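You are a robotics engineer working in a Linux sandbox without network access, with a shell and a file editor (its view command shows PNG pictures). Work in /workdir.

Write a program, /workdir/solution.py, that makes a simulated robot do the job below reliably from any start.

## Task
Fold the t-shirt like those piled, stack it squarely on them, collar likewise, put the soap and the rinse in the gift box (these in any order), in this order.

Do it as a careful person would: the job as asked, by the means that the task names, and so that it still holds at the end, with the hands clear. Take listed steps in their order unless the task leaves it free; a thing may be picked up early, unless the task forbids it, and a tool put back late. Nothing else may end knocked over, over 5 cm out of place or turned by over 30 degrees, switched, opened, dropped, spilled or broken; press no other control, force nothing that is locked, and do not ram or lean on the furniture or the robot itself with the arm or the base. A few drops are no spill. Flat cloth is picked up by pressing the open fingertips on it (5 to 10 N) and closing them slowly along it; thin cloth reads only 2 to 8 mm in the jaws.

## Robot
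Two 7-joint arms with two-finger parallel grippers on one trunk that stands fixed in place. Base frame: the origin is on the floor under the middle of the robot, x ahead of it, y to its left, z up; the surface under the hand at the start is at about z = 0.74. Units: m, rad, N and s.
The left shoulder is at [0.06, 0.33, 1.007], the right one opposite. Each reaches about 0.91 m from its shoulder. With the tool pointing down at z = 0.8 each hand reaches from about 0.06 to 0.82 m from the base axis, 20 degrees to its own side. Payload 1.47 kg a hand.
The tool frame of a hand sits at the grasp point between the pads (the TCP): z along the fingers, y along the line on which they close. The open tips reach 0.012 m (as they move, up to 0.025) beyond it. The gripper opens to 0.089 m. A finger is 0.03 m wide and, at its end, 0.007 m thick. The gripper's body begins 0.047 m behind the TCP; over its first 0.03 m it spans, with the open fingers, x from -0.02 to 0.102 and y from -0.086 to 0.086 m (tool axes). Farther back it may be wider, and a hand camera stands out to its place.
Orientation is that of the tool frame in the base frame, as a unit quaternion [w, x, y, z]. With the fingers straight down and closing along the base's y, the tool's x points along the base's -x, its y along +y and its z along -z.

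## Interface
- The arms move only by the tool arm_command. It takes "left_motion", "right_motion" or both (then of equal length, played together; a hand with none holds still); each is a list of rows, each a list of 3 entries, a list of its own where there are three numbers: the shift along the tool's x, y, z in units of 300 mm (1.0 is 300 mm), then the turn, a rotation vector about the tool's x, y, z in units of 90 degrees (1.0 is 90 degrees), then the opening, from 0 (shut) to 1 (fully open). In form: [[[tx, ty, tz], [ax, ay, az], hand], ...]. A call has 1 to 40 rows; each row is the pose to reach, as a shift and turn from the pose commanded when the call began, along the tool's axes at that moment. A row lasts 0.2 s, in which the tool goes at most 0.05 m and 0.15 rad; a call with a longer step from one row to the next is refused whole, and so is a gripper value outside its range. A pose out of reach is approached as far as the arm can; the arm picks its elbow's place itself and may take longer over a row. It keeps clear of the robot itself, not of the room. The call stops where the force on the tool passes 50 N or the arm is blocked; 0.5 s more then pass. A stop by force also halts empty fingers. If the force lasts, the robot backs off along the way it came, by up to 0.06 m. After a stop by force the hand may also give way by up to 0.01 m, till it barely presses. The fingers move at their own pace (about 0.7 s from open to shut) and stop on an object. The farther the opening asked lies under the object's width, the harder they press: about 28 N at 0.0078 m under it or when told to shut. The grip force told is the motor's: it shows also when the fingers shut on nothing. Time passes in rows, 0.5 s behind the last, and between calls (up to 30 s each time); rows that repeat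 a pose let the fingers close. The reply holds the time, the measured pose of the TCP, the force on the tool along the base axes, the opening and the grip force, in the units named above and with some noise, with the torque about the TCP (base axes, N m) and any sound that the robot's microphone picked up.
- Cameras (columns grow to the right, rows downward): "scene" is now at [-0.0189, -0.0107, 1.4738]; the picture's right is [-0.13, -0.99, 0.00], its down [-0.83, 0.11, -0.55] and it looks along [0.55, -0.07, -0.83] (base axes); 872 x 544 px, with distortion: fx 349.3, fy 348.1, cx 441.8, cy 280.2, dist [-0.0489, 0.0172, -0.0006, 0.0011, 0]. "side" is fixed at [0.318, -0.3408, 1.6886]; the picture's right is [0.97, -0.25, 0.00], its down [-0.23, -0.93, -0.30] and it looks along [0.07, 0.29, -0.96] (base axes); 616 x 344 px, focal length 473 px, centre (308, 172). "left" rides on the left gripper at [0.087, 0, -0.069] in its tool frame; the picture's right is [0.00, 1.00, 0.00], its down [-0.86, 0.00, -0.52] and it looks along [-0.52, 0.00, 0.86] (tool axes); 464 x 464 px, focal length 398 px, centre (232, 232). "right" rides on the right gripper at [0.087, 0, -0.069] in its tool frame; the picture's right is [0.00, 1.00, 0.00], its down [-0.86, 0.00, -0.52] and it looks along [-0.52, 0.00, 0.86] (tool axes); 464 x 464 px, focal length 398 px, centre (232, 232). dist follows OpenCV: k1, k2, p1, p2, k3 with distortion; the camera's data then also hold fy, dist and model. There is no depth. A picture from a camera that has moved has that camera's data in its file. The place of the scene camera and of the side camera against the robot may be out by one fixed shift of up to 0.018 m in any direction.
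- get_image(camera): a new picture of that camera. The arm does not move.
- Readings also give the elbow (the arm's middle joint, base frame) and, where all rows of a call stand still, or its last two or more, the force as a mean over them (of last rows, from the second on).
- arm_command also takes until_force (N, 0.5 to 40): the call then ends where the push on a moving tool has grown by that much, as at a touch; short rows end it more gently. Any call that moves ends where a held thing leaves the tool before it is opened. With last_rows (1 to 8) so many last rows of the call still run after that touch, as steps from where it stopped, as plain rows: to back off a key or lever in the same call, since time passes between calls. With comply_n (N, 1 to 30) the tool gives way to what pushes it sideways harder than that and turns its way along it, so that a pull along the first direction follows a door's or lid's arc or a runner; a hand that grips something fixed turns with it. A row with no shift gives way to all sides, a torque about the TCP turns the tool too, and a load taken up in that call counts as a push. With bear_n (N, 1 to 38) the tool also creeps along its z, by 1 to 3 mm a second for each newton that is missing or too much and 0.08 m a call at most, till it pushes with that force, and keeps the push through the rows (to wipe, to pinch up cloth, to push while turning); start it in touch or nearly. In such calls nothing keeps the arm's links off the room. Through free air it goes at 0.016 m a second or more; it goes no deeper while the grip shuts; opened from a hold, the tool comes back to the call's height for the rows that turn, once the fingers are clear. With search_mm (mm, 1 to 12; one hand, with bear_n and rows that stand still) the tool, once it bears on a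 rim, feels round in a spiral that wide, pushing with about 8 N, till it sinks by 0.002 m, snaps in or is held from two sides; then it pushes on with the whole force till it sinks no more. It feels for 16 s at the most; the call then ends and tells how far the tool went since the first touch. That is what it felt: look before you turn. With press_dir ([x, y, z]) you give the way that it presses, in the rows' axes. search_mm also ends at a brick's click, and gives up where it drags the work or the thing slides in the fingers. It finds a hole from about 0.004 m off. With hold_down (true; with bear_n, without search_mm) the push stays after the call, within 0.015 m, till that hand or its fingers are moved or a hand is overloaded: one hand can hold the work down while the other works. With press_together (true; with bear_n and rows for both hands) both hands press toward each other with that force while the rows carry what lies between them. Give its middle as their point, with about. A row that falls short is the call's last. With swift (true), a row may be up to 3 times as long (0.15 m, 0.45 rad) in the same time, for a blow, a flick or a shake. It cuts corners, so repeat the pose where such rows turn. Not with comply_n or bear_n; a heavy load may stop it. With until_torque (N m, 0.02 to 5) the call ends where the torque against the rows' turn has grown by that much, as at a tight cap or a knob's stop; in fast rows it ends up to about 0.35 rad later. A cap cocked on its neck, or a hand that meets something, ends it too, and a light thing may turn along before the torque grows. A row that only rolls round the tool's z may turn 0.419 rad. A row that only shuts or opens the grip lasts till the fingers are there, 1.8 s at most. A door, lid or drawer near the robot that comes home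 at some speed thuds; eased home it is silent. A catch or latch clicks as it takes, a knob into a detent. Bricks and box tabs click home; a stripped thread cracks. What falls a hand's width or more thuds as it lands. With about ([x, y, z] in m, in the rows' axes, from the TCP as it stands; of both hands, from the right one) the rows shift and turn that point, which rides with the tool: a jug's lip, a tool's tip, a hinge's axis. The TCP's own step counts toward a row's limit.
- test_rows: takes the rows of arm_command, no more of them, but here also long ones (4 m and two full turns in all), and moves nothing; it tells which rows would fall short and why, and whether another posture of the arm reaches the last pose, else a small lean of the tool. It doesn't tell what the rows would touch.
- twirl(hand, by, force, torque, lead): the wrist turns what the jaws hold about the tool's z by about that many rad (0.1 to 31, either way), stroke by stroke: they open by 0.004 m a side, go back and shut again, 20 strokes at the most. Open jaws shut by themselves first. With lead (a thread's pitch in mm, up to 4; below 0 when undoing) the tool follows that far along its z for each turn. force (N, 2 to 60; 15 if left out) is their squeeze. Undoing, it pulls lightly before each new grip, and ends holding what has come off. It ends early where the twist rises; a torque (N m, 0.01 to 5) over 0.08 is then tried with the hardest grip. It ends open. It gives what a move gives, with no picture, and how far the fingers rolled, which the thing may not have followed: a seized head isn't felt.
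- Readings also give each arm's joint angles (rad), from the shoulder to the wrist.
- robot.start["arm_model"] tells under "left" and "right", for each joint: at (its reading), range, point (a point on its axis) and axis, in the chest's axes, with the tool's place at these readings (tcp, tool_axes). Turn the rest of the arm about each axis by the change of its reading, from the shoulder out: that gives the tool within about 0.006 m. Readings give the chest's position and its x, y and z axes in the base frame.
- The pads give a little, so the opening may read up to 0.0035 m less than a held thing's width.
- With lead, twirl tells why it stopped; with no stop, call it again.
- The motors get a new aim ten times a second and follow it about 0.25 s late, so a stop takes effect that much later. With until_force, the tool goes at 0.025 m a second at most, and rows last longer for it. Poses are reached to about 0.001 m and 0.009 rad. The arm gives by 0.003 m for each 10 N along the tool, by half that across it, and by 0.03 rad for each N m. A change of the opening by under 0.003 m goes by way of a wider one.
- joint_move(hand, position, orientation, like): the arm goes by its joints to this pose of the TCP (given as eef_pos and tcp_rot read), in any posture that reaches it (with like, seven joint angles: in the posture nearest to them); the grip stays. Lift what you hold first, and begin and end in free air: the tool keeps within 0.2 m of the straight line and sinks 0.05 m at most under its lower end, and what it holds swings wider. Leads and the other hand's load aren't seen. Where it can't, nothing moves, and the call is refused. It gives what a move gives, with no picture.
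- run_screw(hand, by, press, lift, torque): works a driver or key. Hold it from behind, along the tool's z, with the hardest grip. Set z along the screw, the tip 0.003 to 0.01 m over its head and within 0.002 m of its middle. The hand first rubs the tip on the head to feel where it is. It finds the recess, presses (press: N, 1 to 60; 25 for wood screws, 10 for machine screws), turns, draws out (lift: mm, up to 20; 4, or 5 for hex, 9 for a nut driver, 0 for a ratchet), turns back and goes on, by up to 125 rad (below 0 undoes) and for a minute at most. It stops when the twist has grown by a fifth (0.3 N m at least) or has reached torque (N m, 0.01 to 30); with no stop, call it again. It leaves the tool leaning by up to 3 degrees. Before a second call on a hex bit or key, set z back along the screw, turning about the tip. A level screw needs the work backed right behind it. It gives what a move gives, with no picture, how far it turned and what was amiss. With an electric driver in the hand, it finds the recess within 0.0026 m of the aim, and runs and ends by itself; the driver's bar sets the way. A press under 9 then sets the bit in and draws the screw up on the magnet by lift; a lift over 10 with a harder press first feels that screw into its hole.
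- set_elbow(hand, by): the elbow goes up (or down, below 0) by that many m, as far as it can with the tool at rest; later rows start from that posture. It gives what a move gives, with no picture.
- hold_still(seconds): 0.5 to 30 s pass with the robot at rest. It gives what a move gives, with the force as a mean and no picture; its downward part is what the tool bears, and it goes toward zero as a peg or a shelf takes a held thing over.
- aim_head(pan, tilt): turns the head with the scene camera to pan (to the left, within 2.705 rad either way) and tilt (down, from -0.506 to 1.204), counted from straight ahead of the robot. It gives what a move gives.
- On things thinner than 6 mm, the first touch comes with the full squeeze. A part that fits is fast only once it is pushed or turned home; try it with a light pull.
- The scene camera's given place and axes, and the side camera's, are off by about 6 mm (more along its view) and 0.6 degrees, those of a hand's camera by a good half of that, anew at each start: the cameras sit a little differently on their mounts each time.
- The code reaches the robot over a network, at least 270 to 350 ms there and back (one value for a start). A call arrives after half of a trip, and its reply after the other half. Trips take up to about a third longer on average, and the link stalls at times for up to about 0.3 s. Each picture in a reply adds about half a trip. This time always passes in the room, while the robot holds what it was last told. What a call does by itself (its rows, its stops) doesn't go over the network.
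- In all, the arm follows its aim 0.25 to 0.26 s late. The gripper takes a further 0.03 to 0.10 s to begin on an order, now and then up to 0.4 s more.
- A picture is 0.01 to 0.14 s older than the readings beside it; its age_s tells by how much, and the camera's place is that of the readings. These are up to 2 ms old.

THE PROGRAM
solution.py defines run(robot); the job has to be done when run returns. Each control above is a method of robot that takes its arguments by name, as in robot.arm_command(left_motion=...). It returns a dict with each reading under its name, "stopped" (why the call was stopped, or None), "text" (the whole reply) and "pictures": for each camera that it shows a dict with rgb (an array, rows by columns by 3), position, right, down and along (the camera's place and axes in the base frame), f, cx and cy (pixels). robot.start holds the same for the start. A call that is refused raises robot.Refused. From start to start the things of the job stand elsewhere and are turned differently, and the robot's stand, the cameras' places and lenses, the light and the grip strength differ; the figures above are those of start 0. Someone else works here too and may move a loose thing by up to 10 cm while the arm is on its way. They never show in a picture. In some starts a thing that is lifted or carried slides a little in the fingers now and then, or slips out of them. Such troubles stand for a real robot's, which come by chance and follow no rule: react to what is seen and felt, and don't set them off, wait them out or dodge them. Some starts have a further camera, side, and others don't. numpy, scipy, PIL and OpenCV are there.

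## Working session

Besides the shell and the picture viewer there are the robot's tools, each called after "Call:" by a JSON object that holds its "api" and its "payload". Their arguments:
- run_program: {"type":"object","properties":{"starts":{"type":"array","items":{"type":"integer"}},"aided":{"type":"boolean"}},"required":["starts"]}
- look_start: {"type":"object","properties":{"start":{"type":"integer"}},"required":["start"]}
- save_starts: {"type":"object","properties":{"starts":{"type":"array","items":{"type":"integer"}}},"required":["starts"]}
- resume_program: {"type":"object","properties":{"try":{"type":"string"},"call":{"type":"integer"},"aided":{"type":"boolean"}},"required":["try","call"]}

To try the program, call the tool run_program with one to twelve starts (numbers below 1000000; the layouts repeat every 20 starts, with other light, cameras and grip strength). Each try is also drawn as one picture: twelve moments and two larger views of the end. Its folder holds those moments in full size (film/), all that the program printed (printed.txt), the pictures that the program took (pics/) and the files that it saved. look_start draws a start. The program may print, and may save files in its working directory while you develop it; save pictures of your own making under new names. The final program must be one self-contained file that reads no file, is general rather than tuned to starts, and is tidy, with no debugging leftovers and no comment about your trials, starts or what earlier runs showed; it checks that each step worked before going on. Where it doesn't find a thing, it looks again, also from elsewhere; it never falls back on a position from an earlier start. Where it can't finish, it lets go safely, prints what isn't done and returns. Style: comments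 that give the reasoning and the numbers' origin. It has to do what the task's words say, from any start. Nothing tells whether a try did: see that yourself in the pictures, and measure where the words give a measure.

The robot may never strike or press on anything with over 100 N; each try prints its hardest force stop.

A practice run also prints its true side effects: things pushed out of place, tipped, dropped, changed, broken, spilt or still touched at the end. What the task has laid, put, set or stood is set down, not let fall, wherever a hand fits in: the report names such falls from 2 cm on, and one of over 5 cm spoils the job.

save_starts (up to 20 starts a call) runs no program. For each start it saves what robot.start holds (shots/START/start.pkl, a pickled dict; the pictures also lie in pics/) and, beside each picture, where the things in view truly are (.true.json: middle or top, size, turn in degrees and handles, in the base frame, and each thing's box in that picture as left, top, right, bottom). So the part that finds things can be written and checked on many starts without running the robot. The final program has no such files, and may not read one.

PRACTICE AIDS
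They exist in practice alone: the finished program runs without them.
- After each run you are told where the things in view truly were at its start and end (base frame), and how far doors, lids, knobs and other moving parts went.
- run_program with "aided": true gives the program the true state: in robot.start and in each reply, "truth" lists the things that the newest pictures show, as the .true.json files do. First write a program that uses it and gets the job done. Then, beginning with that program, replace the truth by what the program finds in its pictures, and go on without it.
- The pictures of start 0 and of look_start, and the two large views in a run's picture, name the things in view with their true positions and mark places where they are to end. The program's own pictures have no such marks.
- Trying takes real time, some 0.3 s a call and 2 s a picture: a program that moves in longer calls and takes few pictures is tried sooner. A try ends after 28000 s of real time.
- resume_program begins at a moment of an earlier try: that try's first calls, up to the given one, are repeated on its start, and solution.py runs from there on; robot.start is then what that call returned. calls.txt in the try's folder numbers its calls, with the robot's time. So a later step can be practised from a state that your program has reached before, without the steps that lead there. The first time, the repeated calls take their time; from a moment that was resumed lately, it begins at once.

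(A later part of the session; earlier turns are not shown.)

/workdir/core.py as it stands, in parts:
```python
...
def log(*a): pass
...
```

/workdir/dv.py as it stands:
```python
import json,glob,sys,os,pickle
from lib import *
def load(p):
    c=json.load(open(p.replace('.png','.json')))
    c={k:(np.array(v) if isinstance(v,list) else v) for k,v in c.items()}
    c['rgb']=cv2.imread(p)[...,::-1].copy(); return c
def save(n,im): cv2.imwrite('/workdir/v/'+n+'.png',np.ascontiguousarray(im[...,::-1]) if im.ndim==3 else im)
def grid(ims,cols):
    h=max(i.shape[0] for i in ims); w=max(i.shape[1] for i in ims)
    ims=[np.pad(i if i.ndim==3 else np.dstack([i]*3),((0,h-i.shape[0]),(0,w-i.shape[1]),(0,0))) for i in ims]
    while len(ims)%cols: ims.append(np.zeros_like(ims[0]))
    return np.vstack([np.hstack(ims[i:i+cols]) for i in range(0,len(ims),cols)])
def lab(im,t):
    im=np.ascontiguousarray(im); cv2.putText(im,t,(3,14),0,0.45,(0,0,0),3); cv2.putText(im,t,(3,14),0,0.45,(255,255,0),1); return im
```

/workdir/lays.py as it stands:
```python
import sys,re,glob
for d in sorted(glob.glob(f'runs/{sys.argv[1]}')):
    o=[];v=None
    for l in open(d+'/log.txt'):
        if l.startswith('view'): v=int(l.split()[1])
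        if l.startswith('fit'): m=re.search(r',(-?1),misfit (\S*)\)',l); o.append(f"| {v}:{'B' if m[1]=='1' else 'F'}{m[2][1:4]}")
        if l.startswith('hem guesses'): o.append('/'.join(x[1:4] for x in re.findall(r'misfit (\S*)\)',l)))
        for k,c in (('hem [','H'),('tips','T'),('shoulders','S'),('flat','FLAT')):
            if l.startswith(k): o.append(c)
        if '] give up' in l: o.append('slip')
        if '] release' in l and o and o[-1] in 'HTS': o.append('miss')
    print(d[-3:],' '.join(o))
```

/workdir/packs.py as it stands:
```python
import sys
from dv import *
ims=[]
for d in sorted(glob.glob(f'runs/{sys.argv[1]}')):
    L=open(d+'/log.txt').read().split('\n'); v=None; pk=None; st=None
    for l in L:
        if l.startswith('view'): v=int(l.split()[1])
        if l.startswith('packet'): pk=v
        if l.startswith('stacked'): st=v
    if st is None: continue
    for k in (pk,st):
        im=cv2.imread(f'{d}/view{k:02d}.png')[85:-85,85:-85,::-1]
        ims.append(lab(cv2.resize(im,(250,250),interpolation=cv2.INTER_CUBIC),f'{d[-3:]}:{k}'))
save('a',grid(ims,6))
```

```bash
cd /workdir; cat > sum.sh <<'E'
cd /workdir; cat runs/$1_*/printed.txt | head; for d in runs/$1_*; do echo -n "${d: -3} leant=$(grep -c leant $d/log.txt) E=$(grep -oE 'l:\[[^r]*E=[-0-9.]+' $d/log.txt | sed 's/.*E=//' | sort -g | tail -1) c=$(grep -oE '^c=[-0-9.]+' $d/log.txt | sed 's/c=//' | sort -g | head -1) "; grep -hE "^(packet|stacked)" $d/log.txt | sed -E 's/Pose\([^)]*misfit/m/; s/stacked (m [0-9.]+)\) Block\([^)]*\)/| \1/; s/packet Block\(\[[^]]*\],/P /; s/([0-9]\.[0-9]{3})[0-9]+/\1/g' | tr '\n' ' '; echo; done
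E
bash sum.sh 025; python lays.py '025_*'; python packs.py '025_*'; grep -n -B4 -A3 "hardest at" runs/025_start474/log.txt | cut -c1-250
```

```text
460 leant=0 E=0.41 c=0.02 P 4.3,[0.242, 0.169],0.758) m 0.144) stray 0.009 | m 0.081 off [ 0.004 -0.006] -2.854 stray 0.001 
462 leant=0 E=0.43 c=0.02 P 344.1,[0.215, 0.188],0.758) m 0.102) stray 0.018 | m 0.110 off [0.001 0.001] -1.592 stray 0.020 
464 leant=0 E=0.42 c=0.01 P -0.5,[0.219, 0.194],0.758) m 0.063) stray 0.002 | m 0.085 off [ 0.005 -0.004] -3.457 stray 0.007 
465 leant=0 E=0.40 c=0.02 P 1.7,[0.223, 0.185],0.758) m 0.049) stray 0.006 | m 0.072 off [ 0.007 -0.003] 0.899 stray 0.007 
466 leant=0 E=0.44 c=0.02 P 3.4,[0.232, 0.177],0.758) m 0.093) stray 0.002 | m 0.066 off [ 0.01  -0.001] -1.484 stray 0.001 
468 leant=0 E=0.40 c=0.01 P 352.3,[0.223, 0.167],0.758) m 0.106) stray 0.007 | m 0.068 off [ 0.009 -0.004] -2.454 stray 0.005 
470 leant=0 E=0.42 c=0.01 P 4.1,[0.218, 0.179],0.758) m 0.059) stray 0.004 | m 0.046 off [ 0.008 -0.005] -1.956 stray 0.011 
472 leant=0 E=0.41 c=0.02 P -1.2,[0.231, 0.172],0.758) m 0.070) stray 0.003 | m 0.054 off [ 0.009 -0.005] 0.145 stray -0.000 
474 leant=0 E=0.42 c=0.00 P 6.4,[0.217, 0.169],0.758) m 0.112) stray 0.004 | m 0.124 off [-0.003 -0.001] 1.508 stray 0.007 
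475 leant=0 E=0.40 c=0.01 P -2.4,[0.219, 0.176],0.758) m 0.057) stray 0.002 | m 0.063 off [ 0.005 -0.   ] -1.043 stray 0.005 
478 leant=0 E=0.40 c=0.01 P 347.9,[0.23, 0.189],0.758) m 0.165) stray 0.011 | m 0.120 off [ 0.011 -0.001] 1.647 stray 0.016 
479 leant=0 E=0.46 c=0.01 P 351.1,[0.231, 0.18],0.758) m 0.085) stray 0.005 | m 0.092 off [ 0.007 -0.001] -0.776 stray 0.006 
460 | 0:F.82 .54 T | 1:B.42 .09/.09 H | 2:B.01 FLAT
462 | 0:F.81 .53 T | 1:F.39 .11/.11 H | 2:B.03 FLAT
464 | 0:F.81 .53 T | 1:F.38 .07/.07 H | 2:B.04 FLAT
465 | 0:F.82 .53 T | 1:B.44 .09/.09 H | 2:B.01 FLAT
466 | 0:F.82 .54 T | 1:F.42 .18/.18 H | 2:B.08 .22/.22 H | 3:B.03 FLAT
468 | 0:B.83 .54 T | 1:F.38 .13/.13 H | 2:B.03 FLAT
470 | 0:F.82 .53 T | 1:B.45 .15/.15 H | 2:B.02 FLAT
472 | 0:F.82 .54 T | 1:F.39 .17/.17 H | 2:B.04 FLAT
474 | 0:F.81 .53 T | 1:B.40 .07/.07 H | 2:F.30 .22 T miss | 3:F.29 .22/.22 H | 4:B.02 FLAT
475 | 0:F.82 .53 T | 1:B.43 .14/.14 H | 2:B.03 FLAT
478 | 0:F.82 .53 T | 1:F.38 .18/.18 H | 2:B.06 FLAT
479 | 0:F.82 .53 T | 1:F.38 .09/.09 H | 2:B.03 FLAT
104-c=0.23[  757s t=213.7] travel  l:[0.366, 0.024, 0.855] y=2.60 l=[0.0, 0.0] g=0.0398 F=[-0.7, 1.1, -0.7] e=0.00 E=0.29,0.2,-0.0,0.6 r:[0.349, -0.301, 0.855] y=1.76 l=[-0.03, 0.18] g=0.0406 F=[0.8, 0.4, 0.4] e=0.01 E=-0.32,-0.1,-0.5,0.1
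105-c=0.22[  760s t=215.6] travel  l:[0.377, 0.012, 0.791] y=2.60 l=[0.0, 0.0] g=0.0398 F=[1.3, -0.5, 0.4] e=0.03 E=0.28,0.3,0.2,0.5 r:[0.365, -0.299, 0.791] y=1.76 l=[-0.03, 0.18] g=0.0406 F=[0.7, -0.1, 0.6] e=0.01 E=-0.32,-0.1,-0.2,0.1
106-c=0.22[  778s t=218.1] touch  l:[0.377, 0.012, 0.75] y=2.60 l=[0.0, 0.0] g=0.0398 F=[-0.3, -0.3, 0.7] e=0.04 E=0.27,0.3,0.3,0.5 r:[0.365, -0.299, 0.75] y=1.76 l=[-0.03, 0.18] g=0.0406 F=[-0.4, -0.2, 0.3] e=0.01 E=-0.33,-0.1,-0.1,0.1
107-c=0.22[  813s t=220.1] pinch STOP l:[0.379, 0.012, 0.742] y=2.59 l=[0.0, 0.0] g=0.0027 F=[0.4, -0.3, 0.2] e=0.04 E=0.26,0.3,0.3,0.5 r:[0.368, -0.298, 0.752] y=1.75 l=[-0.03, 0.17] g=0.0023 F=[0.3, -0.7, -0.1] e=0.01 E=-0.33,-0.1,-0.1,0.1
108:   > stops so far: 1, the hardest at 50 N
109-   > stopped in row 5 (right hand): the force on the tool passed its limit at 50 N (the readings are from after the stop); the commanded pose is now the measured one
110-c=0.22[  836s t=221.8] release  l:[0.379, 0.012, 0.777] y=2.59 l=[0.0, 0.0] g=0.0396 F=[0.3, 0.1, 0.0] e=0.03 E=0.28,0.3,0.2,0.5 r:[0.368, -0.298, 0.787] y=1.75 l=[-0.03, 0.17] g=0.0399 F=[0.7, 0.1, 0.3] e=0.01 E=-0.32,-0.1,-0.2,0.1
111:   > stops so far: 1, the hardest at 50 N
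112-c=0.22[  847s t=223.2] travel  l:[0.365, 0.026, 0.855] y=2.59 l=[0.0, 0.0] g=0.0396 F=[0.2, 0.2, 0.0] e=0.00 E=0.29,0.2,-0.0,0.6 r:[0.351, -0.3, 0.855] y=1.75 l=[-0.03, 0.17] g=0.0399 F=[0.1, 0.0, 0.1] e=0.01 E=-0.31,-0.1,-0.5,0.1
113:   > stops so far: 1, the hardest at 50 N
114-c=0.23[  851s t=226.2] travel  l:[0.66, 0.42, 1.0] y=3.14 l=[0.0, 0.0] g=0.0887 F=[-0.1, -1.3, -0.6] e=0.01 E=0.36,-0.2,0.5,0.1 r:[0.66, -0.42, 1.0] y=3.14 l=[0.0, 0.0] g=0.0886 F=[-1.2, 0.5, -0.6] e=0.00 E=-0.36,-0.2,0.5,0.0
115:   > stops so far: 1, the hardest at 50 N
116-c=0.11[  856s t=229.6] travel  l:[0.486, -0.131, 1.195] y=3.14 l=[0.56, -0.02] g=0.0887 F=[-0.3, -1.0, 0.1] e=0.03 E=0.23,0.6,0.3,0.5 r:[0.66, -0.42, 1.0] y=3.14 l=[0.0, 0.0] g=0.0886 F=[0.6, 0.6, 0.6] e=0.00 E=-0.36,-0.2,0.5,0.0
117:   > stops so far: 1, the hardest at 50 N
118-view 3 [ 0.524 -0.143]
119-fit Pose([0.5224, -0.2135],267.7,-1,misfit 0.299) 0.10259599999999999
120-hem guesses [(Pose([0.5264, -0.2276],269.9,-1,misfit 0.221), 0.3), (Pose([0.5263, -0.2276],269.9,-1,misfit 0.221), 0.22)]
121-hem [(array([0.366, 0.025]), array([1.   , 0.001]), array([ 0.001, -1.   ])), (array([0.688, 0.029]), array([-1.   , -0.021]), array([ 0.021, -1.   ]))] Pose([0.487, -0.1338],180.0,1,misfit 0.000)
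122-lay plan [np.float64(0.5)]
123-c=0.11[  866s t=235.0] travel  l:[0.66, 0.42, 1.0] y=3.14 l=[0.0, 0.0] g=0.0887 F=[0.7, -0.5, 0.2] e=0.01 E=0.36,-0.2,0.5,0.0 r:[0.66, -0.42, 1.0] y=3.14 l=[0.0, 0.0] g=0.0886 F=[-0.7, 0.1, -0.3] e=0.00 E=-0.36,-0.2,0.5,0.0
124:   > stops so far: 1, the hardest at 50 N
125-c=0.04[  872s t=238.4] travel  l:[0.652, 0.017, 0.855] y=0.02 l=[0.0, 0.0] g=0.0405 F=[-0.1, 0.1, -0.2] e=0.06 E=0.27,0.1,0.9,0.6 r:[0.377, -0.005, 0.855] y=3.14 l=[0.0, 0.0] g=0.0394 F=[0.1, 0.3, -0.4] e=0.01 E=-0.29,0.3,0.1,0.5
126:   > stops so far: 1, the hardest at 50 N
127-c=0.03[  874s t=239.7] travel  l:[0.666, 0.01, 0.791] y=0.02 l=[0.0, 0.0] g=0.0405 F=[0.2, 0.1, 0.0] e=0.06 E=0.26,0.2,1.0,0.6 r:[0.388, 0.006, 0.791] y=3.14 l=[0.0, 0.0] g=0.0394 F=[0.1, 0.4, 0.2] e=0.03 E=-0.27,0.4,0.2,0.4
128:   > stops so far: 1, the hardest at 50 N
129-c=0.03[  884s t=242.2] touch  l:[0.666, 0.01, 0.75] y=0.02 l=[0.0, 0.0] g=0.0405 F=[0.4, -0.4, -1.3] e=0.06 E=0.25,0.2,1.1,0.6 r:[0.388, 0.006, 0.75] y=3.14 l=[0.0, 0.0] g=0.0394 F=[0.4, 0.5, -0.8] e=0.04 E=-0.26,0.4,0.3,0.4
130:   > stops so far: 1, the hardest at 50 N
131-c=0.04[  917s t=244.7] pinch  l:[0.668, 0.01, 0.743] y=0.02 l=[0.01, -0.01] g=0.0037 F=[-1.4, 1.2, 6.9] e=0.06 E=0.26,0.2,1.1,0.6 r:[0.39, 0.007, 0.742] y=3.14 l=[0.0, 0.0] g=0.0028 F=[-1.5, -0.5, 5.4] e=0.04 E=-0.25,0.4,0.4,0.4
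132:   > stops so far: 1, the hardest at 50 N
133-c=0.02[  982s t=250.1] lift  l:[0.213, -0.006, 1.21] y=1.57 l=[0.0, 0.0] g=0.0037 F=[-0.1, 0.0, -1.0] e=0.07 E=0.30,0.1,-0.3,0.8 r:[0.213, -0.261, 1.21] y=4.71 l=[0.0, 0.0] g=0.0028 F=[0.0, -0.4, 0.4] e=0.05 E=-0.44,0.7,-0.8,-0.1
134:   > stops so far: 1, the hardest at 50 N
135-c=0.02[  998s t=252.3] stretch STOP l:[0.217, 0.013, 1.207] y=1.57 l=[-0.01, 0.01] g=0.0037 F=[0.5, -1.9, 0.0] e=0.08 E=0.31,0.1,-0.4,0.7 r:[0.213, -0.285, 1.208] y=4.71 l=[-0.0, 0.0] g=0.0028 F=[0.4, 2.5, -1.0] e=0.08 E=-0.45,0.7,-0.8,-0.1
136:   > stops so far: 1, the hardest at 50 N
137-   > stopped in row 1 (left hand): the force on the tool changed by as much as was asked; the commanded pose now lies on the row's line, as far along as the tool got
138-c=0.05[ 1048s t=257.3] lay  l:[0.733, 0.009, 0.75] y=1.57 l=[0.17, -0.25] g=0.0037 F=[-0.5, -1.0, 0.1] e=0.06 E=0.27,0.1,1.1,0.5 r:[0.733, -0.276, 0.75] y=4.71 l=[0.0, 0.0] g=0.0028 F=[0.2, 1.3, 0.5] e=0.05 E=-0.26,0.3,1.0,-0.4
139:   > stops so far: 1, the hardest at 50 N
140-c=0.08[ 1073s t=259.9] sweep  l:[0.773, 0.009, 0.785] y=1.57 l=[0.41, -0.18] g=0.0275 F=[0.6, 0.3, 0.1] e=0.05 E=0.27,0.2,1.0,0.4 r:[0.773, -0.276, 0.785] y=4.71 l=[0.15, 0.01] g=0.0285 F=[0.3, 0.7, -0.5] e=0.05 E=-0.26,0.3,1.0,-0.5
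141:   > stops so far: 1, the hardest at 50 N
142-c=0.08[ 1075s t=261.4] travel  l:[0.757, 0.016, 0.855] y=1.57 l=[0.41, -0.18] g=0.0275 F=[-0.2, -0.2, 0.7] e=0.06 E=0.28,0.1,0.8,0.4 r:[0.756, -0.278, 0.855] y=4.71 l=[0.15, 0.01] g=0.0285 F=[0.4, 0.2, -0.1] e=0.05 E=-0.26,0.4,0.8,-0.5
143:   > stops so far: 1, the hardest at 50 N
144-c=0.09[ 1078s t=263.6] travel  l:[0.66, 0.42, 1.0] y=3.14 l=[0.0, 0.0] g=0.0888 F=[-0.2, 0.6, 1.0] e=0.02 E=0.37,-0.3,0.5,0.2 r:[0.66, -0.42, 1.0] y=3.14 l=[0.0, 0.0] g=0.0888 F=[-0.2, 0.8, 1.1] e=0.07 E=-0.29,0.4,0.6,-0.8
145:   > stops so far: 1, the hardest at 50 N
146-c=0.13[ 1084s t=268.1] travel  l:[0.515, -0.123, 1.194] y=3.14 l=[0.57, -0.02] g=0.0888 F=[-0.8, -1.2, 0.2] e=0.04 E=0.23,0.6,0.4,0.6 r:[0.66, -0.42, 1.0] y=3.14 l=[-0.0, -0.0] g=0.0888 F=[-1.3, 0.2, 0.3] e=0.00 E=-0.36,-0.1,0.5,0.0
147:   > stops so far: 1, the hardest at 50 N
148-view 4 [ 0.553 -0.134]
149-fit Pose([0.5032, -0.1239],181.9,1,misfit 0.028) 0.142984
150-in place [-0.253 -0.258 -0.261] [ 0.018 -0.   ]
--
153-   v: {-0.14: [-254.0, 139.0], -0.07: [-256.0, 174.0], 0: [-258.0, 162.0], 0.07: [-259.0, 168.0], 0.14: [-261.0, 140.0]}
154-rims [-0.162 -0.227] [-0.192  0.065] 0.0945
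155-fold plan 11.83 extra 3.0 ('right', 'left')
156-c=0.13[ 1092s t=272.9] travel  l:[0.66, 0.42, 1.0] y=3.14 l=[0.0, 0.0] g=0.0888 F=[-0.1, 0.0, 0.2] e=0.02 E=0.37,-0.3,0.5,0.2 r:[0.66, -0.42, 1.0] y=3.14 l=[-0.0, -0.0] g=0.0888 F=[-0.2, 0.1, -0.4] e=0.00 E=-0.36,-0.1,0.5,0.0
157:   > stops so far: 1, the hardest at 50 N
158-hazard 0.011 3
159-c=0.02[ 1097s t=276.3] travel  l:[0.436, -0.29, 0.855] y=3.17 l=[0.36, 0.06] g=0.0405 F=[0.7, 0.2, 1.0] e=0.03 E=0.09,1.0,1.0,0.4 r:[0.624, -0.271, 0.935] y=3.17 l=[-0.06, 0.04] g=0.0406 F=[-0.6, -0.5, -0.3] e=0.01 E=-0.32,0.0,0.4,0.1
160:   > stops so far: 1, the hardest at 50 N
161-c=0.02[ 1099s t=278.4] travel  l:[0.444, -0.304, 0.791] y=3.17 l=[0.36, 0.06] g=0.0405 F=[0.0, 0.2, 0.6] e=0.03 E=0.08,1.0,1.1,0.3 r:[0.624, -0.271, 0.935] y=3.17 l=[-0.06, 0.04] g=0.0406 F=[0.0, -0.3, 0.0] e=0.00 E=-0.32,0.0,0.4,0.1
162:   > stops so far: 1, the hardest at 50 N
163-c=0.01[ 1103s t=280.2] travel  l:[0.444, -0.304, 0.791] y=3.17 l=[0.36, 0.06] g=0.0405 F=[-0.1, -0.6, -0.4] e=0.03 E=0.08,1.0,1.1,0.3 r:[0.66, -0.268, 0.791] y=3.17 l=[-0.06, 0.04] g=0.0406 F=[0.6, 0.7, 0.1] e=0.01 E=-0.32,0.0,0.7,0.1
164:   > stops so far: 1, the hardest at 50 N
165-c=0.01[ 1117s t=282.6] touch  l:[0.444, -0.304, 0.75] y=3.17 l=[0.36, 0.06] g=0.0405 F=[-1.8, 1.2, 2.7] e=0.03 E=0.08,1.0,1.2,0.3 r:[0.66, -0.268, 0.75] y=3.17 l=[-0.06, 0.04] g=0.0406 F=[-0.3, -0.1, 0.6] e=0.01 E=-0.32,0.0,0.7,0.1
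166:   > stops so far: 1, the hardest at 50 N
167-c=0.02[ 1205s t=289.2] pinch  l:[0.444, -0.303, 0.755] y=3.18 l=[0.36, 0.05] g=0.0041 F=[0.6, 0.9, 6.1] e=0.03 E=0.08,1.0,1.2,0.3 r:[0.66, -0.264, 0.742] y=3.18 l=[-0.06, 0.04] g=0.0038 F=[-0.5, -0.3, 6.5] e=0.01 E=-0.32,0.0,0.7,0.1
168:   > stops so far: 1, the hardest at 50 N
169-c=0.00[ 1253s t=292.8] fold  l:[0.439, -0.139, 0.752] y=3.17 l=[0.02, -0.15] g=0.0041 F=[0.4, -0.7, 4.2] e=0.09 E=0.23,0.3,0.7,0.6 r:[0.656, -0.161, 0.752] y=3.17 l=[0.0, 0.0] g=0.0037 F=[-0.4, -0.1, 3.6] e=0.01 E=-0.28,0.2,0.7,0.1
170:   > stops so far: 1, the hardest at 50 N
171-c=0.03[ 1300s t=296.1] sweep  l:[0.438, -0.099, 0.785] y=3.17 l=[0.1, -0.11] g=0.0287 F=[-0.3, 0.4, 0.4] e=0.08 E=0.25,0.3,0.5,0.6 r:[0.655, -0.121, 0.785] y=3.17 l=[0.0, 0.0] g=0.0284 F=[1.5, -0.2, 0.2] e=0.01 E=-0.26,0.3,0.7,0.1
172:   > stops so far: 1, the hardest at 50 N
173-c=0.03[ 1303s t=297.6] travel  l:[0.426, -0.086, 0.855] y=3.17 l=[0.1, -0.11] g=0.0287 F=[0.7, -0.3, -0.4] e=0.06 E=0.27,0.2,0.4,0.7 r:[0.638, -0.127, 0.855] y=3.17 l=[0.0, 0.0] g=0.0284 F=[0.3, 0.5, 0.6] e=0.01 E=-0.27,0.3,0.6,0.1
174:   > stops so far: 1, the hardest at 50 N
175-c=0.04[ 1308s t=300.7] travel  l:[0.66, 0.42, 1.0] y=3.14 l=[0.0, 0.0] g=0.0888 F=[-0.6, 0.5, 0.7] e=0.03 E=0.39,-0.4,0.5,0.4 r:[0.66, -0.42, 1.0] y=3.14 l=[0.0, 0.0] g=0.0884 F=[0.3, -0.6, -0.4] e=0.00 E=-0.35,-0.1,0.5,-0.0
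176:   > stops so far: 1, the hardest at 50 N
177-c=0.13[ 1312s t=303.2] travel  l:[0.516, -0.117, 1.195] y=3.14 l=[0.54, 0.0] g=0.0888 F=[-0.3, -0.6, -0.4] e=0.05 E=0.22,0.5,0.5,0.8 r:[0.66, -0.42, 1.0] y=3.14 l=[0.0, 0.0] g=0.0884 F=[0.0, 0.1, -0.3] e=0.00 E=-0.35,-0.1,0.5,-0.0
178:   > stops so far: 1, the hardest at 50 N
179-view 5 [ 0.543 -0.117]
180-side Pose([0.5032, -0.1239],181.9,1,misfit 0.028) 
181-   u: {-0.24: [-99.0, 155.0], -0.18: [-113.0, 152.0], -0.12: [-87.0, 151.0], -0.06: [-91.0, 148.0], 0: [-93.0, 190.0], 0.06: [-93.0, 191.0], 0.11: [-93.0, 171.0]} 
--
183-shifted Pose([0.5059, -0.1419],186.1,1,misfit 0.034)
184-rims [ 0.156 -0.242] [0.219 0.02 ] 0.0995
185-fold plan 4.47 extra 0 ('right', 'left')
186-c=0.13[ 1318s t=306.7] travel  l:[0.66, 0.42, 1.0] y=3.14 l=[0.0, 0.0] g=0.0888 F=[0.3, -0.6, 2.2] e=0.04 E=0.40,-0.5,0.5,0.5 r:[0.66, -0.42, 1.0] y=3.14 l=[0.0, 0.0] g=0.0884 F=[0.2, -0.8, -0.9] e=0.00 E=-0.35,-0.1,0.5,-0.0
187:   > stops so far: 1, the hardest at 50 N
188-c=0.06[ 1321s t=309.9] travel  l:[0.451, 0.069, 0.855] y=3.25 l=[0.12, -0.03] g=0.0394 F=[-0.3, -0.2, -1.5] e=0.01 E=0.30,-0.2,0.1,0.8 r:[0.717, 0.018, 0.855] y=3.25 l=[0.3, -0.01] g=0.0397 F=[-0.6, -0.5, -0.5] e=0.00 E=-0.20,0.5,0.9,0.0
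189:   > stops so far: 1, the hardest at 50 N
190-c=0.05[ 1324s t=311.3] travel  l:[0.464, 0.06, 0.791] y=3.25 l=[0.12, -0.03] g=0.0394 F=[0.2, -0.3, 0.7] e=0.06 E=0.31,-0.1,0.3,0.7 r:[0.732, 0.025, 0.791] y=3.25 l=[0.3, -0.01] g=0.0397 F=[0.0, -0.3, 0.5] e=0.01 E=-0.19,0.5,1.0,0.0
191:   > stops so far: 1, the hardest at 50 N
192-c=0.05[ 1341s t=313.7] touch  l:[0.464, 0.06, 0.75] y=3.25 l=[0.12, -0.03] g=0.0394 F=[0.4, 0.2, -0.2] e=0.07 E=0.31,-0.0,0.4,0.6 r:[0.732, 0.025, 0.75] y=3.25 l=[0.3, -0.01] g=0.0397 F=[-0.1, -0.7, 0.9] e=0.01 E=-0.19,0.5,1.1,0.0
193:   > stops so far: 1, the hardest at 50 N
194-c=0.05[ 1374s t=315.9] pinch  l:[0.467, 0.059, 0.744] y=3.25 l=[0.13, -0.04] g=0.0030 F=[0.3, -0.9, 5.4] e=0.07 E=0.30,-0.0,0.4,0.6 r:[0.734, 0.023, 0.746] y=3.25 l=[0.3, -0.01] g=0.0028 F=[0.7, -1.4, 5.9] e=0.00 E=-0.19,0.5,1.1,0.0
195:   > stops so far: 1, the hardest at 50 N
196-c=0.03[ 1429s t=318.7] fold  l:[0.486, -0.148, 0.752] y=3.25 l=[0.06, -0.29] g=0.0026 F=[0.7, 0.5, 2.9] e=0.10 E=0.24,0.2,0.8,0.6 r:[0.74, -0.057, 0.752] y=3.25 l=[0.04, 0.3] g=0.0033 F=[-0.2, 1.5, 6.0] e=0.02 E=-0.27,0.1,1.1,0.3
197:   > stops so far: 1, the hardest at 50 N
198-c=0.03[ 1486s t=322.2] sweep  l:[0.491, -0.188, 0.785] y=3.25 l=[0.08, -0.44] g=0.0277 F=[0.0, 0.9, -0.3] e=0.11 E=0.25,0.2,0.8,0.7 r:[0.745, -0.097, 0.785] y=3.25 l=[0.1, 0.11] g=0.0281 F=[-0.2, -0.3, 0.1] e=0.02 E=-0.26,0.2,1.0,0.2
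199:   > stops so far: 1, the hardest at 50 N
200-c=0.03[ 1492s t=323.7] travel  l:[0.48, -0.174, 0.855] y=3.25 l=[0.08, -0.44] g=0.0277 F=[-0.6, -0.3, -0.3] e=0.10 E=0.27,0.1,0.6,0.8 r:[0.728, -0.103, 0.855] y=3.25 l=[0.1, 0.11] g=0.0281 F=[0.4, 0.1, 0.1] e=0.02 E=-0.27,0.2,0.8,0.2
201:   > stops so far: 1, the hardest at 50 N
202-c=0.04[ 1496s t=327.1] travel  l:[0.66, 0.42, 1.0] y=3.14 l=[0.0, 0.0] g=0.0886 F=[-0.3, 0.2, 0.3] e=0.06 E=0.42,-0.7,0.6,0.8 r:[0.66, -0.42, 1.0] y=3.14 l=[0.0, 0.0] g=0.0889 F=[-1.0, 0.0, 0.4] e=0.01 E=-0.36,-0.2,0.5,0.1
203:   > stops so far: 1, the hardest at 50 N
204-c=0.17[ 1500s t=332.2] travel  l:[0.519, -0.079, 1.195] y=3.14 l=[0.54, 0.0] g=0.0886 F=[-0.1, -0.6, 0.6] e=0.02 E=0.25,0.5,0.3,0.5 r:[0.66, -0.42, 1.0] y=3.14 l=[0.0, 0.0] g=0.0889 F=[-0.6, -0.3, 0.5] e=0.01 E=-0.36,-0.2,0.5,0.1
< truncated lines 126-204 >
...01, 0.01] g=0.0064 F=[0.3, -1.4, 0.5] e=0.01 E=0.33,0.4,-0.1,-0.3 r:[0.436, 0.159, 0.828] y=1.49 l=[0.13, 0.06] g=0.0076 F=[0.2, 2.1, 1.9] e=0.03 E=-0.20,0.7,0.5,0.3
284:   > stops so far: 1, the hardest at 50 N
285-   > stopped in row 6 (right hand): the force on the tool changed by as much as was asked; the commanded pose now lies on the row's line, as far along as the tool got
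286-c=0.04[ 1794s t=422.6] release  l:[0.432, 0.296, 0.864] y=4.63 l=[0.0, 0.0] g=0.0302 F=[0.6, 0.7, 0.1] e=0.02 E=0.35,0.3,-0.2,-0.2 r:[0.422, 0.16, 0.864] y=1.49 l=[0.14, 0.06] g=0.0294 F=[0.1, 0.0, -0.3] e=0.03 E=-0.21,0.7,0.5,0.3
287:   > stops so far: 1, the hardest at 50 N
288-c=0.04[ 1798s t=426.0] travel  l:[0.66, 0.42, 1.0] y=3.14 l=[0.0, 0.0] g=0.0886 F=[-0.6, -0.3, -0.3] e=0.02 E=0.33,0.1,0.5,-0.3 r:[0.66, -0.42, 1.0] y=3.14 l=[0.0, 0.0] g=0.0889 F=[-0.2, 0.0, -0.6] e=0.01 E=-0.36,-0.2,0.5,0.1
289:   > stops so far: 1, the hardest at 50 N
290-c=0.45[ 1801s t=429.0] travel  l:[0.481, 0.222, 1.151] y=3.14 l=[0.54, 0.0] g=0.0886 F=[-0.1, 0.7, -0.1] e=0.01 E=0.37,0.3,-0.6,0.0 r:[0.66, -0.42, 1.0] y=3.14 l=[0.0, 0.0] g=0.0889 F=[0.2, -0.5, -0.8] e=0.01 E=-0.36,-0.2,0.5,0.1
291:   > stops so far: 1, the hardest at 50 N
292-view 9 [0.508 0.222]
293-stacked Pose([0.4427, 0.2169],-2.3,-1,misfit 0.124) Block([0.5049, 0.2213],-3.0,[0.217, 0.169],0.831) off [-0.003 -0.001] 1.508275290646014 stray 0.00758725610791465
294-c=0.45[ 1803s t=432.3] travel  l:[0.66, 0.42, 1.0] y=3.14 l=[0.0, 0.0] g=0.0886 F=[-0.1, 0.3, -0.1] e=0.02 E=0.33,0.1,0.5,-0.3 r:[0.66, -0.42, 1.0] y=3.14 l=[0.0, 0.0] g=0.0889 F=[0.7, -0.5, 0.6] e=0.01 E=-0.36,-0.2,0.5,0.1
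295:   > stops so far: 1, the hardest at 50 N
296-c=0.56[ 1804s t=433.9] travel  l:[0.66, 0.42, 1.0] y=3.14 l=[0.0, 0.0] g=0.0886 F=[0.2, 0.5, -0.5] e=0.03 E=0.33,0.1,0.5,-0.3 r:[0.506, -0.44, 0.935] y=3.14 l=[0.54, 0.0] g=0.0889 F=[-0.1, 0.8, -0.3] e=0.01 E=-0.32,-0.2,-0.3,-0.0
297:   > stops so far: 1, the hardest at 50 N
298-located gift box Block([0.5446, -0.4413],90.0,[0.146, 0.124],0.784)
299-c=0.56[ 1807s t=437.1] travel  l:[0.66, 0.42, 1.0] y=3.14 l=[0.0, 0.0] g=0.0886 F=[-0.1, 0.4, -0.7] e=0.03 E=0.33,0.1,0.5,-0.3 r:[0.605, -0.441, 0.87] y=1.57 l=[-0.0, 0.0] g=0.0301 F=[0.3, -0.3, 0.2] e=0.01 E=-0.37,-0.3,0.4,0.1
300:   > stops so far: 1, the hardest at 50 N
301-c=0.57[ 1808s t=439.1] box  l:[0.66, 0.42, 1.0] y=3.14 l=[0.0, 0.0] g=0.0886 F=[0.1, 0.1, 1.0] e=0.03 E=0.33,0.1,0.5,-0.3 r:[0.605, -0.441, 0.796] y=1.57 l=[-0.0, 0.0] g=0.0301 F=[0.2, -0.8, 0.1] e=0.01 E=-0.38,-0.3,0.5,0.1
302:   > stops so far: 1, the hardest at 50 N
303-c=0.58[ 1809s t=441.3] box  l:[0.66, 0.42, 1.0] y=3.14 l=[0.0, 0.0] g=0.0886 F=[-0.1, -0.7, -0.9] e=0.03 E=0.33,0.1,0.5,-0.3 r:[0.605, -0.441, 0.762] y=1.57 l=[-0.0, 0.0] g=0.0301 F=[0.5, -0.5, 0.0] e=0.01 E=-0.38,-0.3,0.5,0.1
304:   > stops so far: 1, the hardest at 50 N
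305-c=0.58[ 1810s t=442.7] box  l:[0.66, 0.42, 1.0] y=3.14 l=[0.0, 0.0] g=0.0886 F=[-0.2, -0.2, 0.0] e=0.03 E=0.33,0.1,0.5,-0.3 r:[0.605, -0.441, 0.762] y=1.57 l=[-0.0, 0.0] g=0.0029 F=[0.7, -0.3, 0.5] e=0.01 E=-0.38,-0.3,0.5,0.1
306:   > stops so far: 1, the hardest at 50 N
307-c=0.55[ 1814s t=445.3] box  l:[0.66, 0.42, 1.0] y=3.14 l=[0.0, 0.0] g=0.0886 F=[-0.2, -0.1, -0.6] e=0.03 E=0.33,0.1,0.5,-0.3 r:[0.588, -0.321, 0.782] y=1.57 l=[-0.0, 0.0] g=0.0029 F=[0.3, -0.1, -0.6] e=0.02 E=-0.34,-0.1,0.4,0.1
308:   > stops so far: 1, the hardest at 50 N
309-c=0.55[ 1816s t=448.3] box STOP SHORT l:[0.66, 0.42, 1.0] y=3.14 l=[0.0, 0.0] g=0.0886 F=[-0.2, 0.5, -0.8] e=0.03 E=0.33,0.1,0.5,-0.3 r:[0.59, -0.321, 0.76] y=1.57 l=[-0.0, -0.0] g=0.0029 F=[-0.3, 0.1, 0.6] e=0.02 E=-0.35,-0.1,0.5,0.1
310:   > stops so far: 1, the hardest at 50 N
311-   > stopped in row 11 (right hand): the force on the tool changed by as much as was asked; the commanded pose now lies on the row's line, as far along as the tool got
312-c=0.55[ 1817s t=449.6] box  l:[0.66, 0.42, 1.0] y=3.14 l=[0.0, 0.0] g=0.0886 F=[0.6, -0.6, -0.2] e=0.03 E=0.33,0.1,0.5,-0.3 r:[0.59, -0.321, 0.76] y=1.57 l=[-0.0, -0.0] g=0.0200 F=[-0.2, 1.0, -0.3] e=0.02 E=-0.35,-0.1,0.5,0.1
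313:   > stops so far: 1, the hardest at 50 N
314-c=0.55[ 1818s t=450.9] box  l:[0.66, 0.42, 1.0] y=3.14 l=[0.0, 0.0] g=0.0886 F=[0.2, -0.2, 0.1] e=0.03 E=0.33,0.1,0.5,-0.3 r:[0.59, -0.321, 0.88] y=1.57 l=[-0.0, -0.0] g=0.0200 F=[0.0, -0.2, -1.1] e=0.01 E=-0.34,-0.1,0.3,0.1
315:   > stops so far: 1, the hardest at 50 N
316-c=0.56[ 1819s t=453.0] travel  l:[0.66, 0.42, 1.0] y=3.14 l=[0.0, 0.0] g=0.0886 F=[0.5, -0.5, 0.9] e=0.03 E=0.33,0.1,0.5,-0.3 r:[0.518, -0.441, 0.935] y=3.14 l=[0.54, 0.0] g=0.0887 F=[0.6, -0.5, 0.3] e=0.01 E=-0.33,-0.1,-0.3,-0.1
317:   > stops so far: 1, the hardest at 50 N
318-c=0.56[ 1820s t=454.6] travel  l:[0.66, 0.42, 1.0] y=3.14 l=[0.0, 0.0] g=0.0886 F=[0.4, 0.1, -0.3] e=0.03 E=0.33,0.1,0.5,-0.3 r:[0.506, -0.341, 0.935] y=3.14 l=[0.54, 0.0] g=0.0887 F=[-0.3, 0.7, 0.5] e=0.01 E=-0.31,-0.1,-0.4,0.1
319:   > stops so far: 1, the hardest at 50 N
320-located gift box Block([0.5326, -0.3233],90.0,[0.144, 0.12],0.784)
321-c=0.57[ 1821s t=456.1] travel  l:[0.66, 0.42, 1.0] y=3.14 l=[0.0, 0.0] g=0.0886 F=[-0.7, 0.8, 0.2] e=0.03 E=0.33,0.1,0.5,-0.3 r:[0.506, -0.323, 0.935] y=3.14 l=[0.54, 0.0] g=0.0887 F=[0.1, -0.7, 0.2] e=0.02 E=-0.31,-0.2,-0.4,0.2
322:   > stops so far: 1, the hardest at 50 N
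323-located gift box Block([0.5326, -0.3213],90.0,[0.144, 0.12],0.784)
324-c=0.49[ 1823s t=458.9] travel  l:[0.66, 0.42, 1.0] y=3.14 l=[0.0, 0.0] g=0.0886 F=[0.0, -0.3, -0.2] e=0.03 E=0.33,0.1,0.5,-0.3 r:[0.37, -0.509, 0.935] y=3.14 l=[0.54, 0.0] g=0.0887 F=[0.9, 0.2, 0.7] e=0.10 E=-0.29,-0.3,-0.8,-0.4
325:   > stops so far: 1, the hardest at 50 N
326-located rinse Block([0.3972, -0.5081],0.0,[0.036, 0.036],0.822)
327-c=0.49[ 1824s t=461.3] travel  l:[0.66, 0.42, 1.0] y=3.14 l=[0.0, 0.0] g=0.0886 F=[0.2, 0.1, -0.1] e=0.03 E=0.33,0.1,0.5,-0.3 r:[0.499, -0.579, 0.935] y=3.14 l=[0.54, 0.0] g=0.0887 F=[-0.2, -0.3, 0.4] e=0.03 E=-0.36,0.0,-0.2,-0.6
328:   > stops so far: 1, the hardest at 50 N
329-located soap Block([0.5257, -0.5801],99.7,[0.062, 0.04],0.770)
330-c=0.57[ 1828s t=465.3] travel  l:[0.66, 0.42, 1.0] y=3.14 l=[0.0, 0.0] g=0.0886 F=[0.4, 0.1, -0.8] e=0.03 E=0.33,0.1,0.5,-0.3 r:[0.526, -0.58, 0.87] y=1.74 l=[0.03, -0.18] g=0.0532 F=[-0.2, -0.4, -0.5] e=0.02 E=-0.35,0.0,0.2,-0.5
331:   > stops so far: 1, the hardest at 50 N
332-c=0.58[ 1832s t=469.4] soap  l:[0.66, 0.42, 1.0] y=3.14 l=[0.0, 0.0] g=0.0886 F=[-0.3, -0.3, 0.4] e=0.03 E=0.33,0.1,0.5,-0.3 r:[0.526, -0.58, 0.778] y=1.74 l=[0.03, -0.18] g=0.0532 F=[0.2, -0.4, -0.6] e=0.04 E=-0.36,-0.0,0.4,-0.4
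333:   > stops so far: 1, the hardest at 50 N
334-c=0.59[ 1834s t=473.4] feel STOP l:[0.66, 0.42, 1.0] y=3.14 l=[0.0, 0.0] g=0.0886 F=[0.0, 0.6, -0.2] e=0.03 E=0.33,0.1,0.5,-0.3 r:[0.523, -0.58, 0.741] y=1.74 l=[0.03, -0.18] g=0.0532 F=[-0.1, 0.2, 0.5] e=0.05 E=-0.36,-0.1,0.5,-0.4
335:   > stops so far: 1, the hardest at 50 N
336-   > stopped in row 16 (right hand): the force on the tool changed by as much as was asked; the commanded pose now lies on the row's line, as far along as the tool got
337-c=0.60[ 1835s t=475.2] soap  l:[0.66, 0.42, 1.0] y=3.14 l=[0.0, 0.0] g=0.0886 F=[0.7, -0.1, 0.3] e=0.03 E=0.33,0.1,0.5,-0.3 r:[0.523, -0.58, 0.747] y=1.74 l=[0.03, -0.18] g=0.0532 F=[0.4, -0.6, 0.7] e=0.05 E=-0.36,-0.1,0.5,-0.4
338:   > stops so far: 1, the hardest at 50 N
339-c=0.60[ 1836s t=477.1] soap  l:[0.66, 0.42, 1.0] y=3.14 l=[0.0, 0.0] g=0.0886 F=[-1.1, 0.5, -0.3] e=0.03 E=0.33,0.1,0.5,-0.3 r:[0.523, -0.58, 0.747] y=1.74 l=[0.03, -0.18] g=0.0398 F=[-0.3, -0.7, -0.4] e=0.05 E=-0.36,-0.1,0.5,-0.4
340:   > stops so far: 1, the hardest at 50 N
341-c=0.55[ 1838s t=480.4] carry  l:[0.66, 0.42, 1.0] y=3.14 l=[0.0, 0.0] g=0.0886 F=[0.1, 0.0, 0.2] e=0.03 E=0.33,0.1,0.5,-0.3 r:[0.547, -0.349, 0.806] y=1.57 l=[0.0, -0.18] g=0.0398 F=[-0.2, 0.0, 0.0] e=0.02 E=-0.30,0.4,0.3,-0.4
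342:   > stops so far: 1, the hardest at 50 N
343-box stays 2040 1.0
344-c=0.55[ 1841s t=484.6] feel STOP SHORT l:[0.66, 0.42, 1.0] y=3.14 l=[0.0, 0.0] g=0.0886 F=[0.1, 0.1, 0.0] e=0.03 E=0.33,0.1,0.5,-0.3 r:[0.549, -0.35, 0.76] y=1.57 l=[-0.0, -0.18] g=0.0398 F=[0.0, -0.3, -0.2] e=0.03 E=-0.29,0.4,0.4,-0.4
345:   > stops so far: 1, the hardest at 50 N
346-   > stopped in row 15 (right hand): the force on the tool changed by as much as was asked; the commanded pose now lies on the row's line, as far along as the tool got
347-c=0.55[ 1842s t=485.8] soap  l:[0.66, 0.42, 1.0] y=3.14 l=[0.0, 0.0] g=0.0886 F=[-0.4, -0.1, -1.0] e=0.03 E=0.33,0.1,0.5,-0.3 r:[0.549, -0.35, 0.76] y=1.57 l=[-0.0, -0.18] g=0.0500 F=[1.1, 0.5, 0.8] e=0.03 E=-0.29,0.4,0.4,-0.4
348:   > stops so far: 1, the hardest at 50 N
349-c=0.55[ 1843s t=487.6] soap  l:[0.66, 0.42, 1.0] y=3.14 l=[0.0, 0.0] g=0.0886 F=[-0.8, 0.0, 0.0] e=0.03 E=0.33,0.1,0.5,-0.3 r:[0.549, -0.35, 0.88] y=1.57 l=[-0.0, -0.18] g=0.0500 F=[0.4, 0.6, -0.1] e=0.01 E=-0.31,0.4,0.1,-0.4
350:   > stops so far: 1, the hardest at 50 N
351-c=0.55[ 1844s t=489.7] travel  l:[0.66, 0.42, 1.0] y=3.14 l=[0.0, 0.0] g=0.0886 F=[0.1, 0.8, 0.6] e=0.03 E=0.33,0.1,0.5,-0.3 r:[0.506, -0.321, 0.935] y=3.14 l=[0.54, 0.0] g=0.0888 F=[-0.2, -0.3, -0.2] e=0.06 E=-0.39,0.4,-0.4,-0.5
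352:   > stops so far: 1, the hardest at 50 N
353-located gift box Block([0.5326, -0.3233],90.0,[0.144, 0.12],0.784)
354-c=0.49[ 1845s t=491.7] travel  l:[0.66, 0.42, 1.0] y=3.14 l=[0.0, 0.0] g=0.0886 F=[0.5, 0.2, -0.7] e=0.03 E=0.33,0.1,0.5,-0.3 r:[0.371, -0.508, 0.935] y=3.14 l=[0.54, 0.0] g=0.0888 F=[0.0, 0.9, -0.6] e=0.23 E=-0.40,0.1,-1.0,-0.9
355:   > stops so far: 1, the hardest at 50 N
356-located rinse Block([0.3967, -0.5086],0.0,[0.036, 0.036],0.822)
357-c=0.49[ 1846s t=493.8] travel  l:[0.66, 0.42, 1.0] y=3.14 l=[0.0, 0.0] g=0.0886 F=[0.0, 0.2, 0.1] e=0.03 E=0.33,0.1,0.5,-0.3 r:[0.52, -0.349, 0.935] y=3.14 l=[0.54, 0.0] g=0.0888 F=[0.3, -0.2, -0.2] e=0.06 E=-0.39,0.5,-0.4,-0.6
358:   > stops so far: 1, the hardest at 50 N
359-located soap Block([0.5526, -0.3483],89.4,[0.062, 0.04],0.770)
360-c=0.56[ 1849s t=496.9] travel  l:[0.66, 0.42, 1.0] y=3.14 l=[0.0, 0.0] g=0.0886 F=[-0.2, 0.6, -0.1] e=0.03 E=0.33,0.1,0.5,-0.3 r:[0.397, -0.509, 0.87] y=2.75 l=[0.0, 0.0] g=0.0582 F=[-0.4, 0.5, 0.6] e=0.07 E=-0.39,0.4,-0.3,-0.9
361:   > stops so far: 1, the hardest at 50 N
362-c=0.56[ 1851s t=498.6] rinse  l:[0.66, 0.42, 1.0] y=3.14 l=[0.0, 0.0] g=0.0886 F=[-0.7, -0.4, 1.1] e=0.03 E=0.33,0.1,0.5,-0.3 r:[0.397, -0.509, 0.83] y=2.75 l=[0.0, 0.0] g=0.0576 F=[0.4, 0.1, -0.1] e=0.05 E=-0.38,0.4,-0.2,-0.9
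363:   > stops so far: 1, the hardest at 50 N
364-c=0.57[ 1853s t=502.2] feel  l:[0.66, 0.42, 1.0] y=3.14 l=[0.0, 0.0] g=0.0886 F=[-0.2, -0.8, -0.5] e=0.03 E=0.33,0.1,0.5,-0.3 r:[0.397, -0.509, 0.768] y=2.75 l=[0.0, 0.0] g=0.0576 F=[0.7, 0.8, 0.3] e=0.03 E=-0.34,0.5,0.1,-0.9
365:   > stops so far: 1, the hardest at 50 N
366-c=0.58[ 1853s t=503.2] rinse  l:[0.66, 0.42, 1.0] y=3.14 l=[0.0, 0.0] g=0.0886 F=[-0.6, -0.6, 0.1] e=0.03 E=0.33,0.1,0.5,-0.3 r:[0.397, -0.509, 0.768] y=2.75 l=[0.0, 0.0] g=0.0576 F=[0.1, 0.1, 0.0] e=0.03 E=-0.34,0.5,0.1,-0.9
367:   > stops so far: 1, the hardest at 50 N
368-c=0.58[ 1854s t=505.1] rinse  l:[0.66, 0.42, 1.0] y=3.14 l=[0.0, 0.0] g=0.0886 F=[0.2, 0.0, 0.5] e=0.03 E=0.33,0.1,0.5,-0.3 r:[0.397, -0.509, 0.768] y=2.75 l=[0.0, 0.0] g=0.0361 F=[0.1, 0.7, -0.1] e=0.03 E=-0.34,0.5,0.1,-0.9
369:   > stops so far: 1, the hardest at 50 N
370-c=0.53[ 1857s t=509.5] carry  l:[0.66, 0.42, 1.0] y=3.14 l=[0.0, 0.0] g=0.0886 F=[0.1, 0.0, 1.6] e=0.03 E=0.33,0.1,0.5,-0.3 r:[0.545, -0.285, 0.83] y=4.71 l=[-0.0, 0.0] g=0.0361 F=[0.4, -0.4, -0.8] e=0.05 E=-0.27,0.8,0.3,-0.7
371:   > stops so far: 1, the hardest at 50 N
372-box stays 2032 1.0
373-c=0.53[ 1860s t=514.2] feel STOP SHORT l:[0.66, 0.42, 1.0] y=3.14 l=[0.0, 0.0] g=0.0886 F=[0.3, -0.3, -0.2] e=0.03 E=0.33,0.1,0.5,-0.3 r:[0.544, -0.284, 0.78] y=4.71 l=[0.0, -0.0] g=0.0361 F=[-0.3, 0.1, 1.3] e=0.06 E=-0.26,0.7,0.4,-0.7
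374:   > stops so far: 1, the hardest at 50 N
375-   > stopped in row 17 (right hand): the force on the tool changed by as much as was asked; the commanded pose now lies on the row's line, as far along as the tool got
376-c=0.54[ 1861s t=515.5] rinse  l:[0.66, 0.42, 1.0] y=3.14 l=[0.0, 0.0] g=0.0886 F=[-0.4, -0.5, -0.5] e=0.03 E=0.33,0.1,0.5,-0.3 r:[0.544, -0.284, 0.78] y=4.71 l=[0.0, -0.0] g=0.0457 F=[-0.4, 0.2, 0.3] e=0.06 E=-0.26,0.7,0.4,-0.7
377:   > stops so far: 1, the hardest at 50 N
378-c=0.52[ 1862s t=517.0] rinse  l:[0.66, 0.42, 1.0] y=3.14 l=[0.0, 0.0] g=0.0886 F=[0.3, -0.3, -0.5] e=0.03 E=0.33,0.1,0.5,-0.3 r:[0.544, -0.284, 0.88] y=4.71 l=[0.0, -0.0] g=0.0457 F=[-0.3, 1.2, 0.0] e=0.03 E=-0.29,0.8,0.2,-0.7
379:   > stops so far: 1, the hardest at 50 N
380-c=0.52[ 1863s t=519.0] travel  l:[0.66, 0.42, 1.0] y=3.14 l=[0.0, 0.0] g=0.0886 F=[0.0, 0.9, -0.5] e=0.03 E=0.33,0.1,0.5,-0.3 r:[0.506, -0.323, 0.935] y=3.14 l=[0.54, 0.0] g=0.0887 F=[-0.1, 0.5, 0.2] e=0.06 E=-0.39,0.4,-0.4,-0.5
381:   > stops so far: 1, the hardest at 50 N
382-located gift box Block([0.5326, -0.3223],90.0,[0.146, 0.12],0.784)
383-c=0.54[ 1864s t=520.5] travel  l:[0.66, 0.42, 1.0] y=3.14 l=[0.0, 0.0] g=0.0886 F=[0.8, 0.4, -0.6] e=0.03 E=0.33,0.1,0.5,-0.3 r:[0.518, -0.285, 0.935] y=3.14 l=[0.54, 0.0] g=0.0887 F=[-0.6, -0.5, 0.7] e=0.04 E=-0.37,0.5,-0.4,-0.4
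384:   > stops so far: 1, the hardest at 50 N
385-located rinse Block([0.5476, -0.2858],0.0,[0.036, 0.036],0.822)
386-c=0.54[ 1865s t=521.9] travel  l:[0.66, 0.42, 1.0] y=3.14 l=[0.0, 0.0] g=0.0886 F=[0.6, -0.2, 0.2] e=0.03 E=0.33,0.1,0.5,-0.3 r:[0.526, -0.348, 0.935] y=3.14 l=[0.54, 0.0] g=0.0887 F=[0.2, 0.4, 0.3] e=0.06 E=-0.38,0.5,-0.4,-0.6
387:   > stops so far: 1, the hardest at 50 N
388-located soap Block([0.5526, -0.3483],89.4,[0.062, 0.04],0.770)
389-c=0.57[ 1869s t=525.2] travel  l:[0.66, 0.42, 1.0] y=3.14 l=[0.0, 0.0] g=0.0886 F=[0.5, -0.7, 0.8] e=0.03 E=0.33,0.1,0.5,-0.3 r:[0.66, -0.42, 1.0] y=3.14 l=[0.0, 0.0] g=0.0887 F=[0.9, -0.2, 0.5] e=0.06 E=-0.30,0.4,0.6,-0.8
390:   > stops so far: 1, the hardest at 50 N
391-c=0.47[ 1871s t=529.5] travel  l:[0.481, 0.222, 1.065] y=3.14 l=[0.54, 0.0] g=0.0886 F=[0.2, -0.1, -0.4] e=0.01 E=0.37,0.3,-0.6,-0.0 r:[0.661, -0.42, 1.001] y=3.15 l=[0.0, -0.0] g=0.0887 F=[-0.2, -0.9, -0.7] e=0.00 E=-0.36,-0.1,0.5,-0.0
392:   > stops so far: 1, the hardest at 50 N
393-truth {'name': 'tie-dyed t-shirt', 'centre': [0.513, 0.215, 0.825], 'corners': [[0.408, 0.144, 0.837], [0.611, 0.115, 0.815], [0.629, 0.276, 0.812], [0.435, 0.307, 0.825]], 'top_z': 0.85, 'own_corners': [[0.631, 0.227, 0.825], [0.556, 0.124, 0.82
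394-c=0.47[ 1873s t=532.9] travel  l:[0.66, 0.42, 1.0] y=3.14 l=[0.0, 0.0] g=0.0886 F=[-0.1, -0.2, -0.4] e=0.03 E=0.32,0.1,0.5,-0.4 r:[0.661, -0.42, 1.001] y=3.15 l=[0.0, -0.0] g=0.0887 F=[-1.0, 0.4, 0.5] e=0.00 E=-0.36,-0.1,0.5,-0.0
395:   > stops so far: 1, the hardest at 50 N
```

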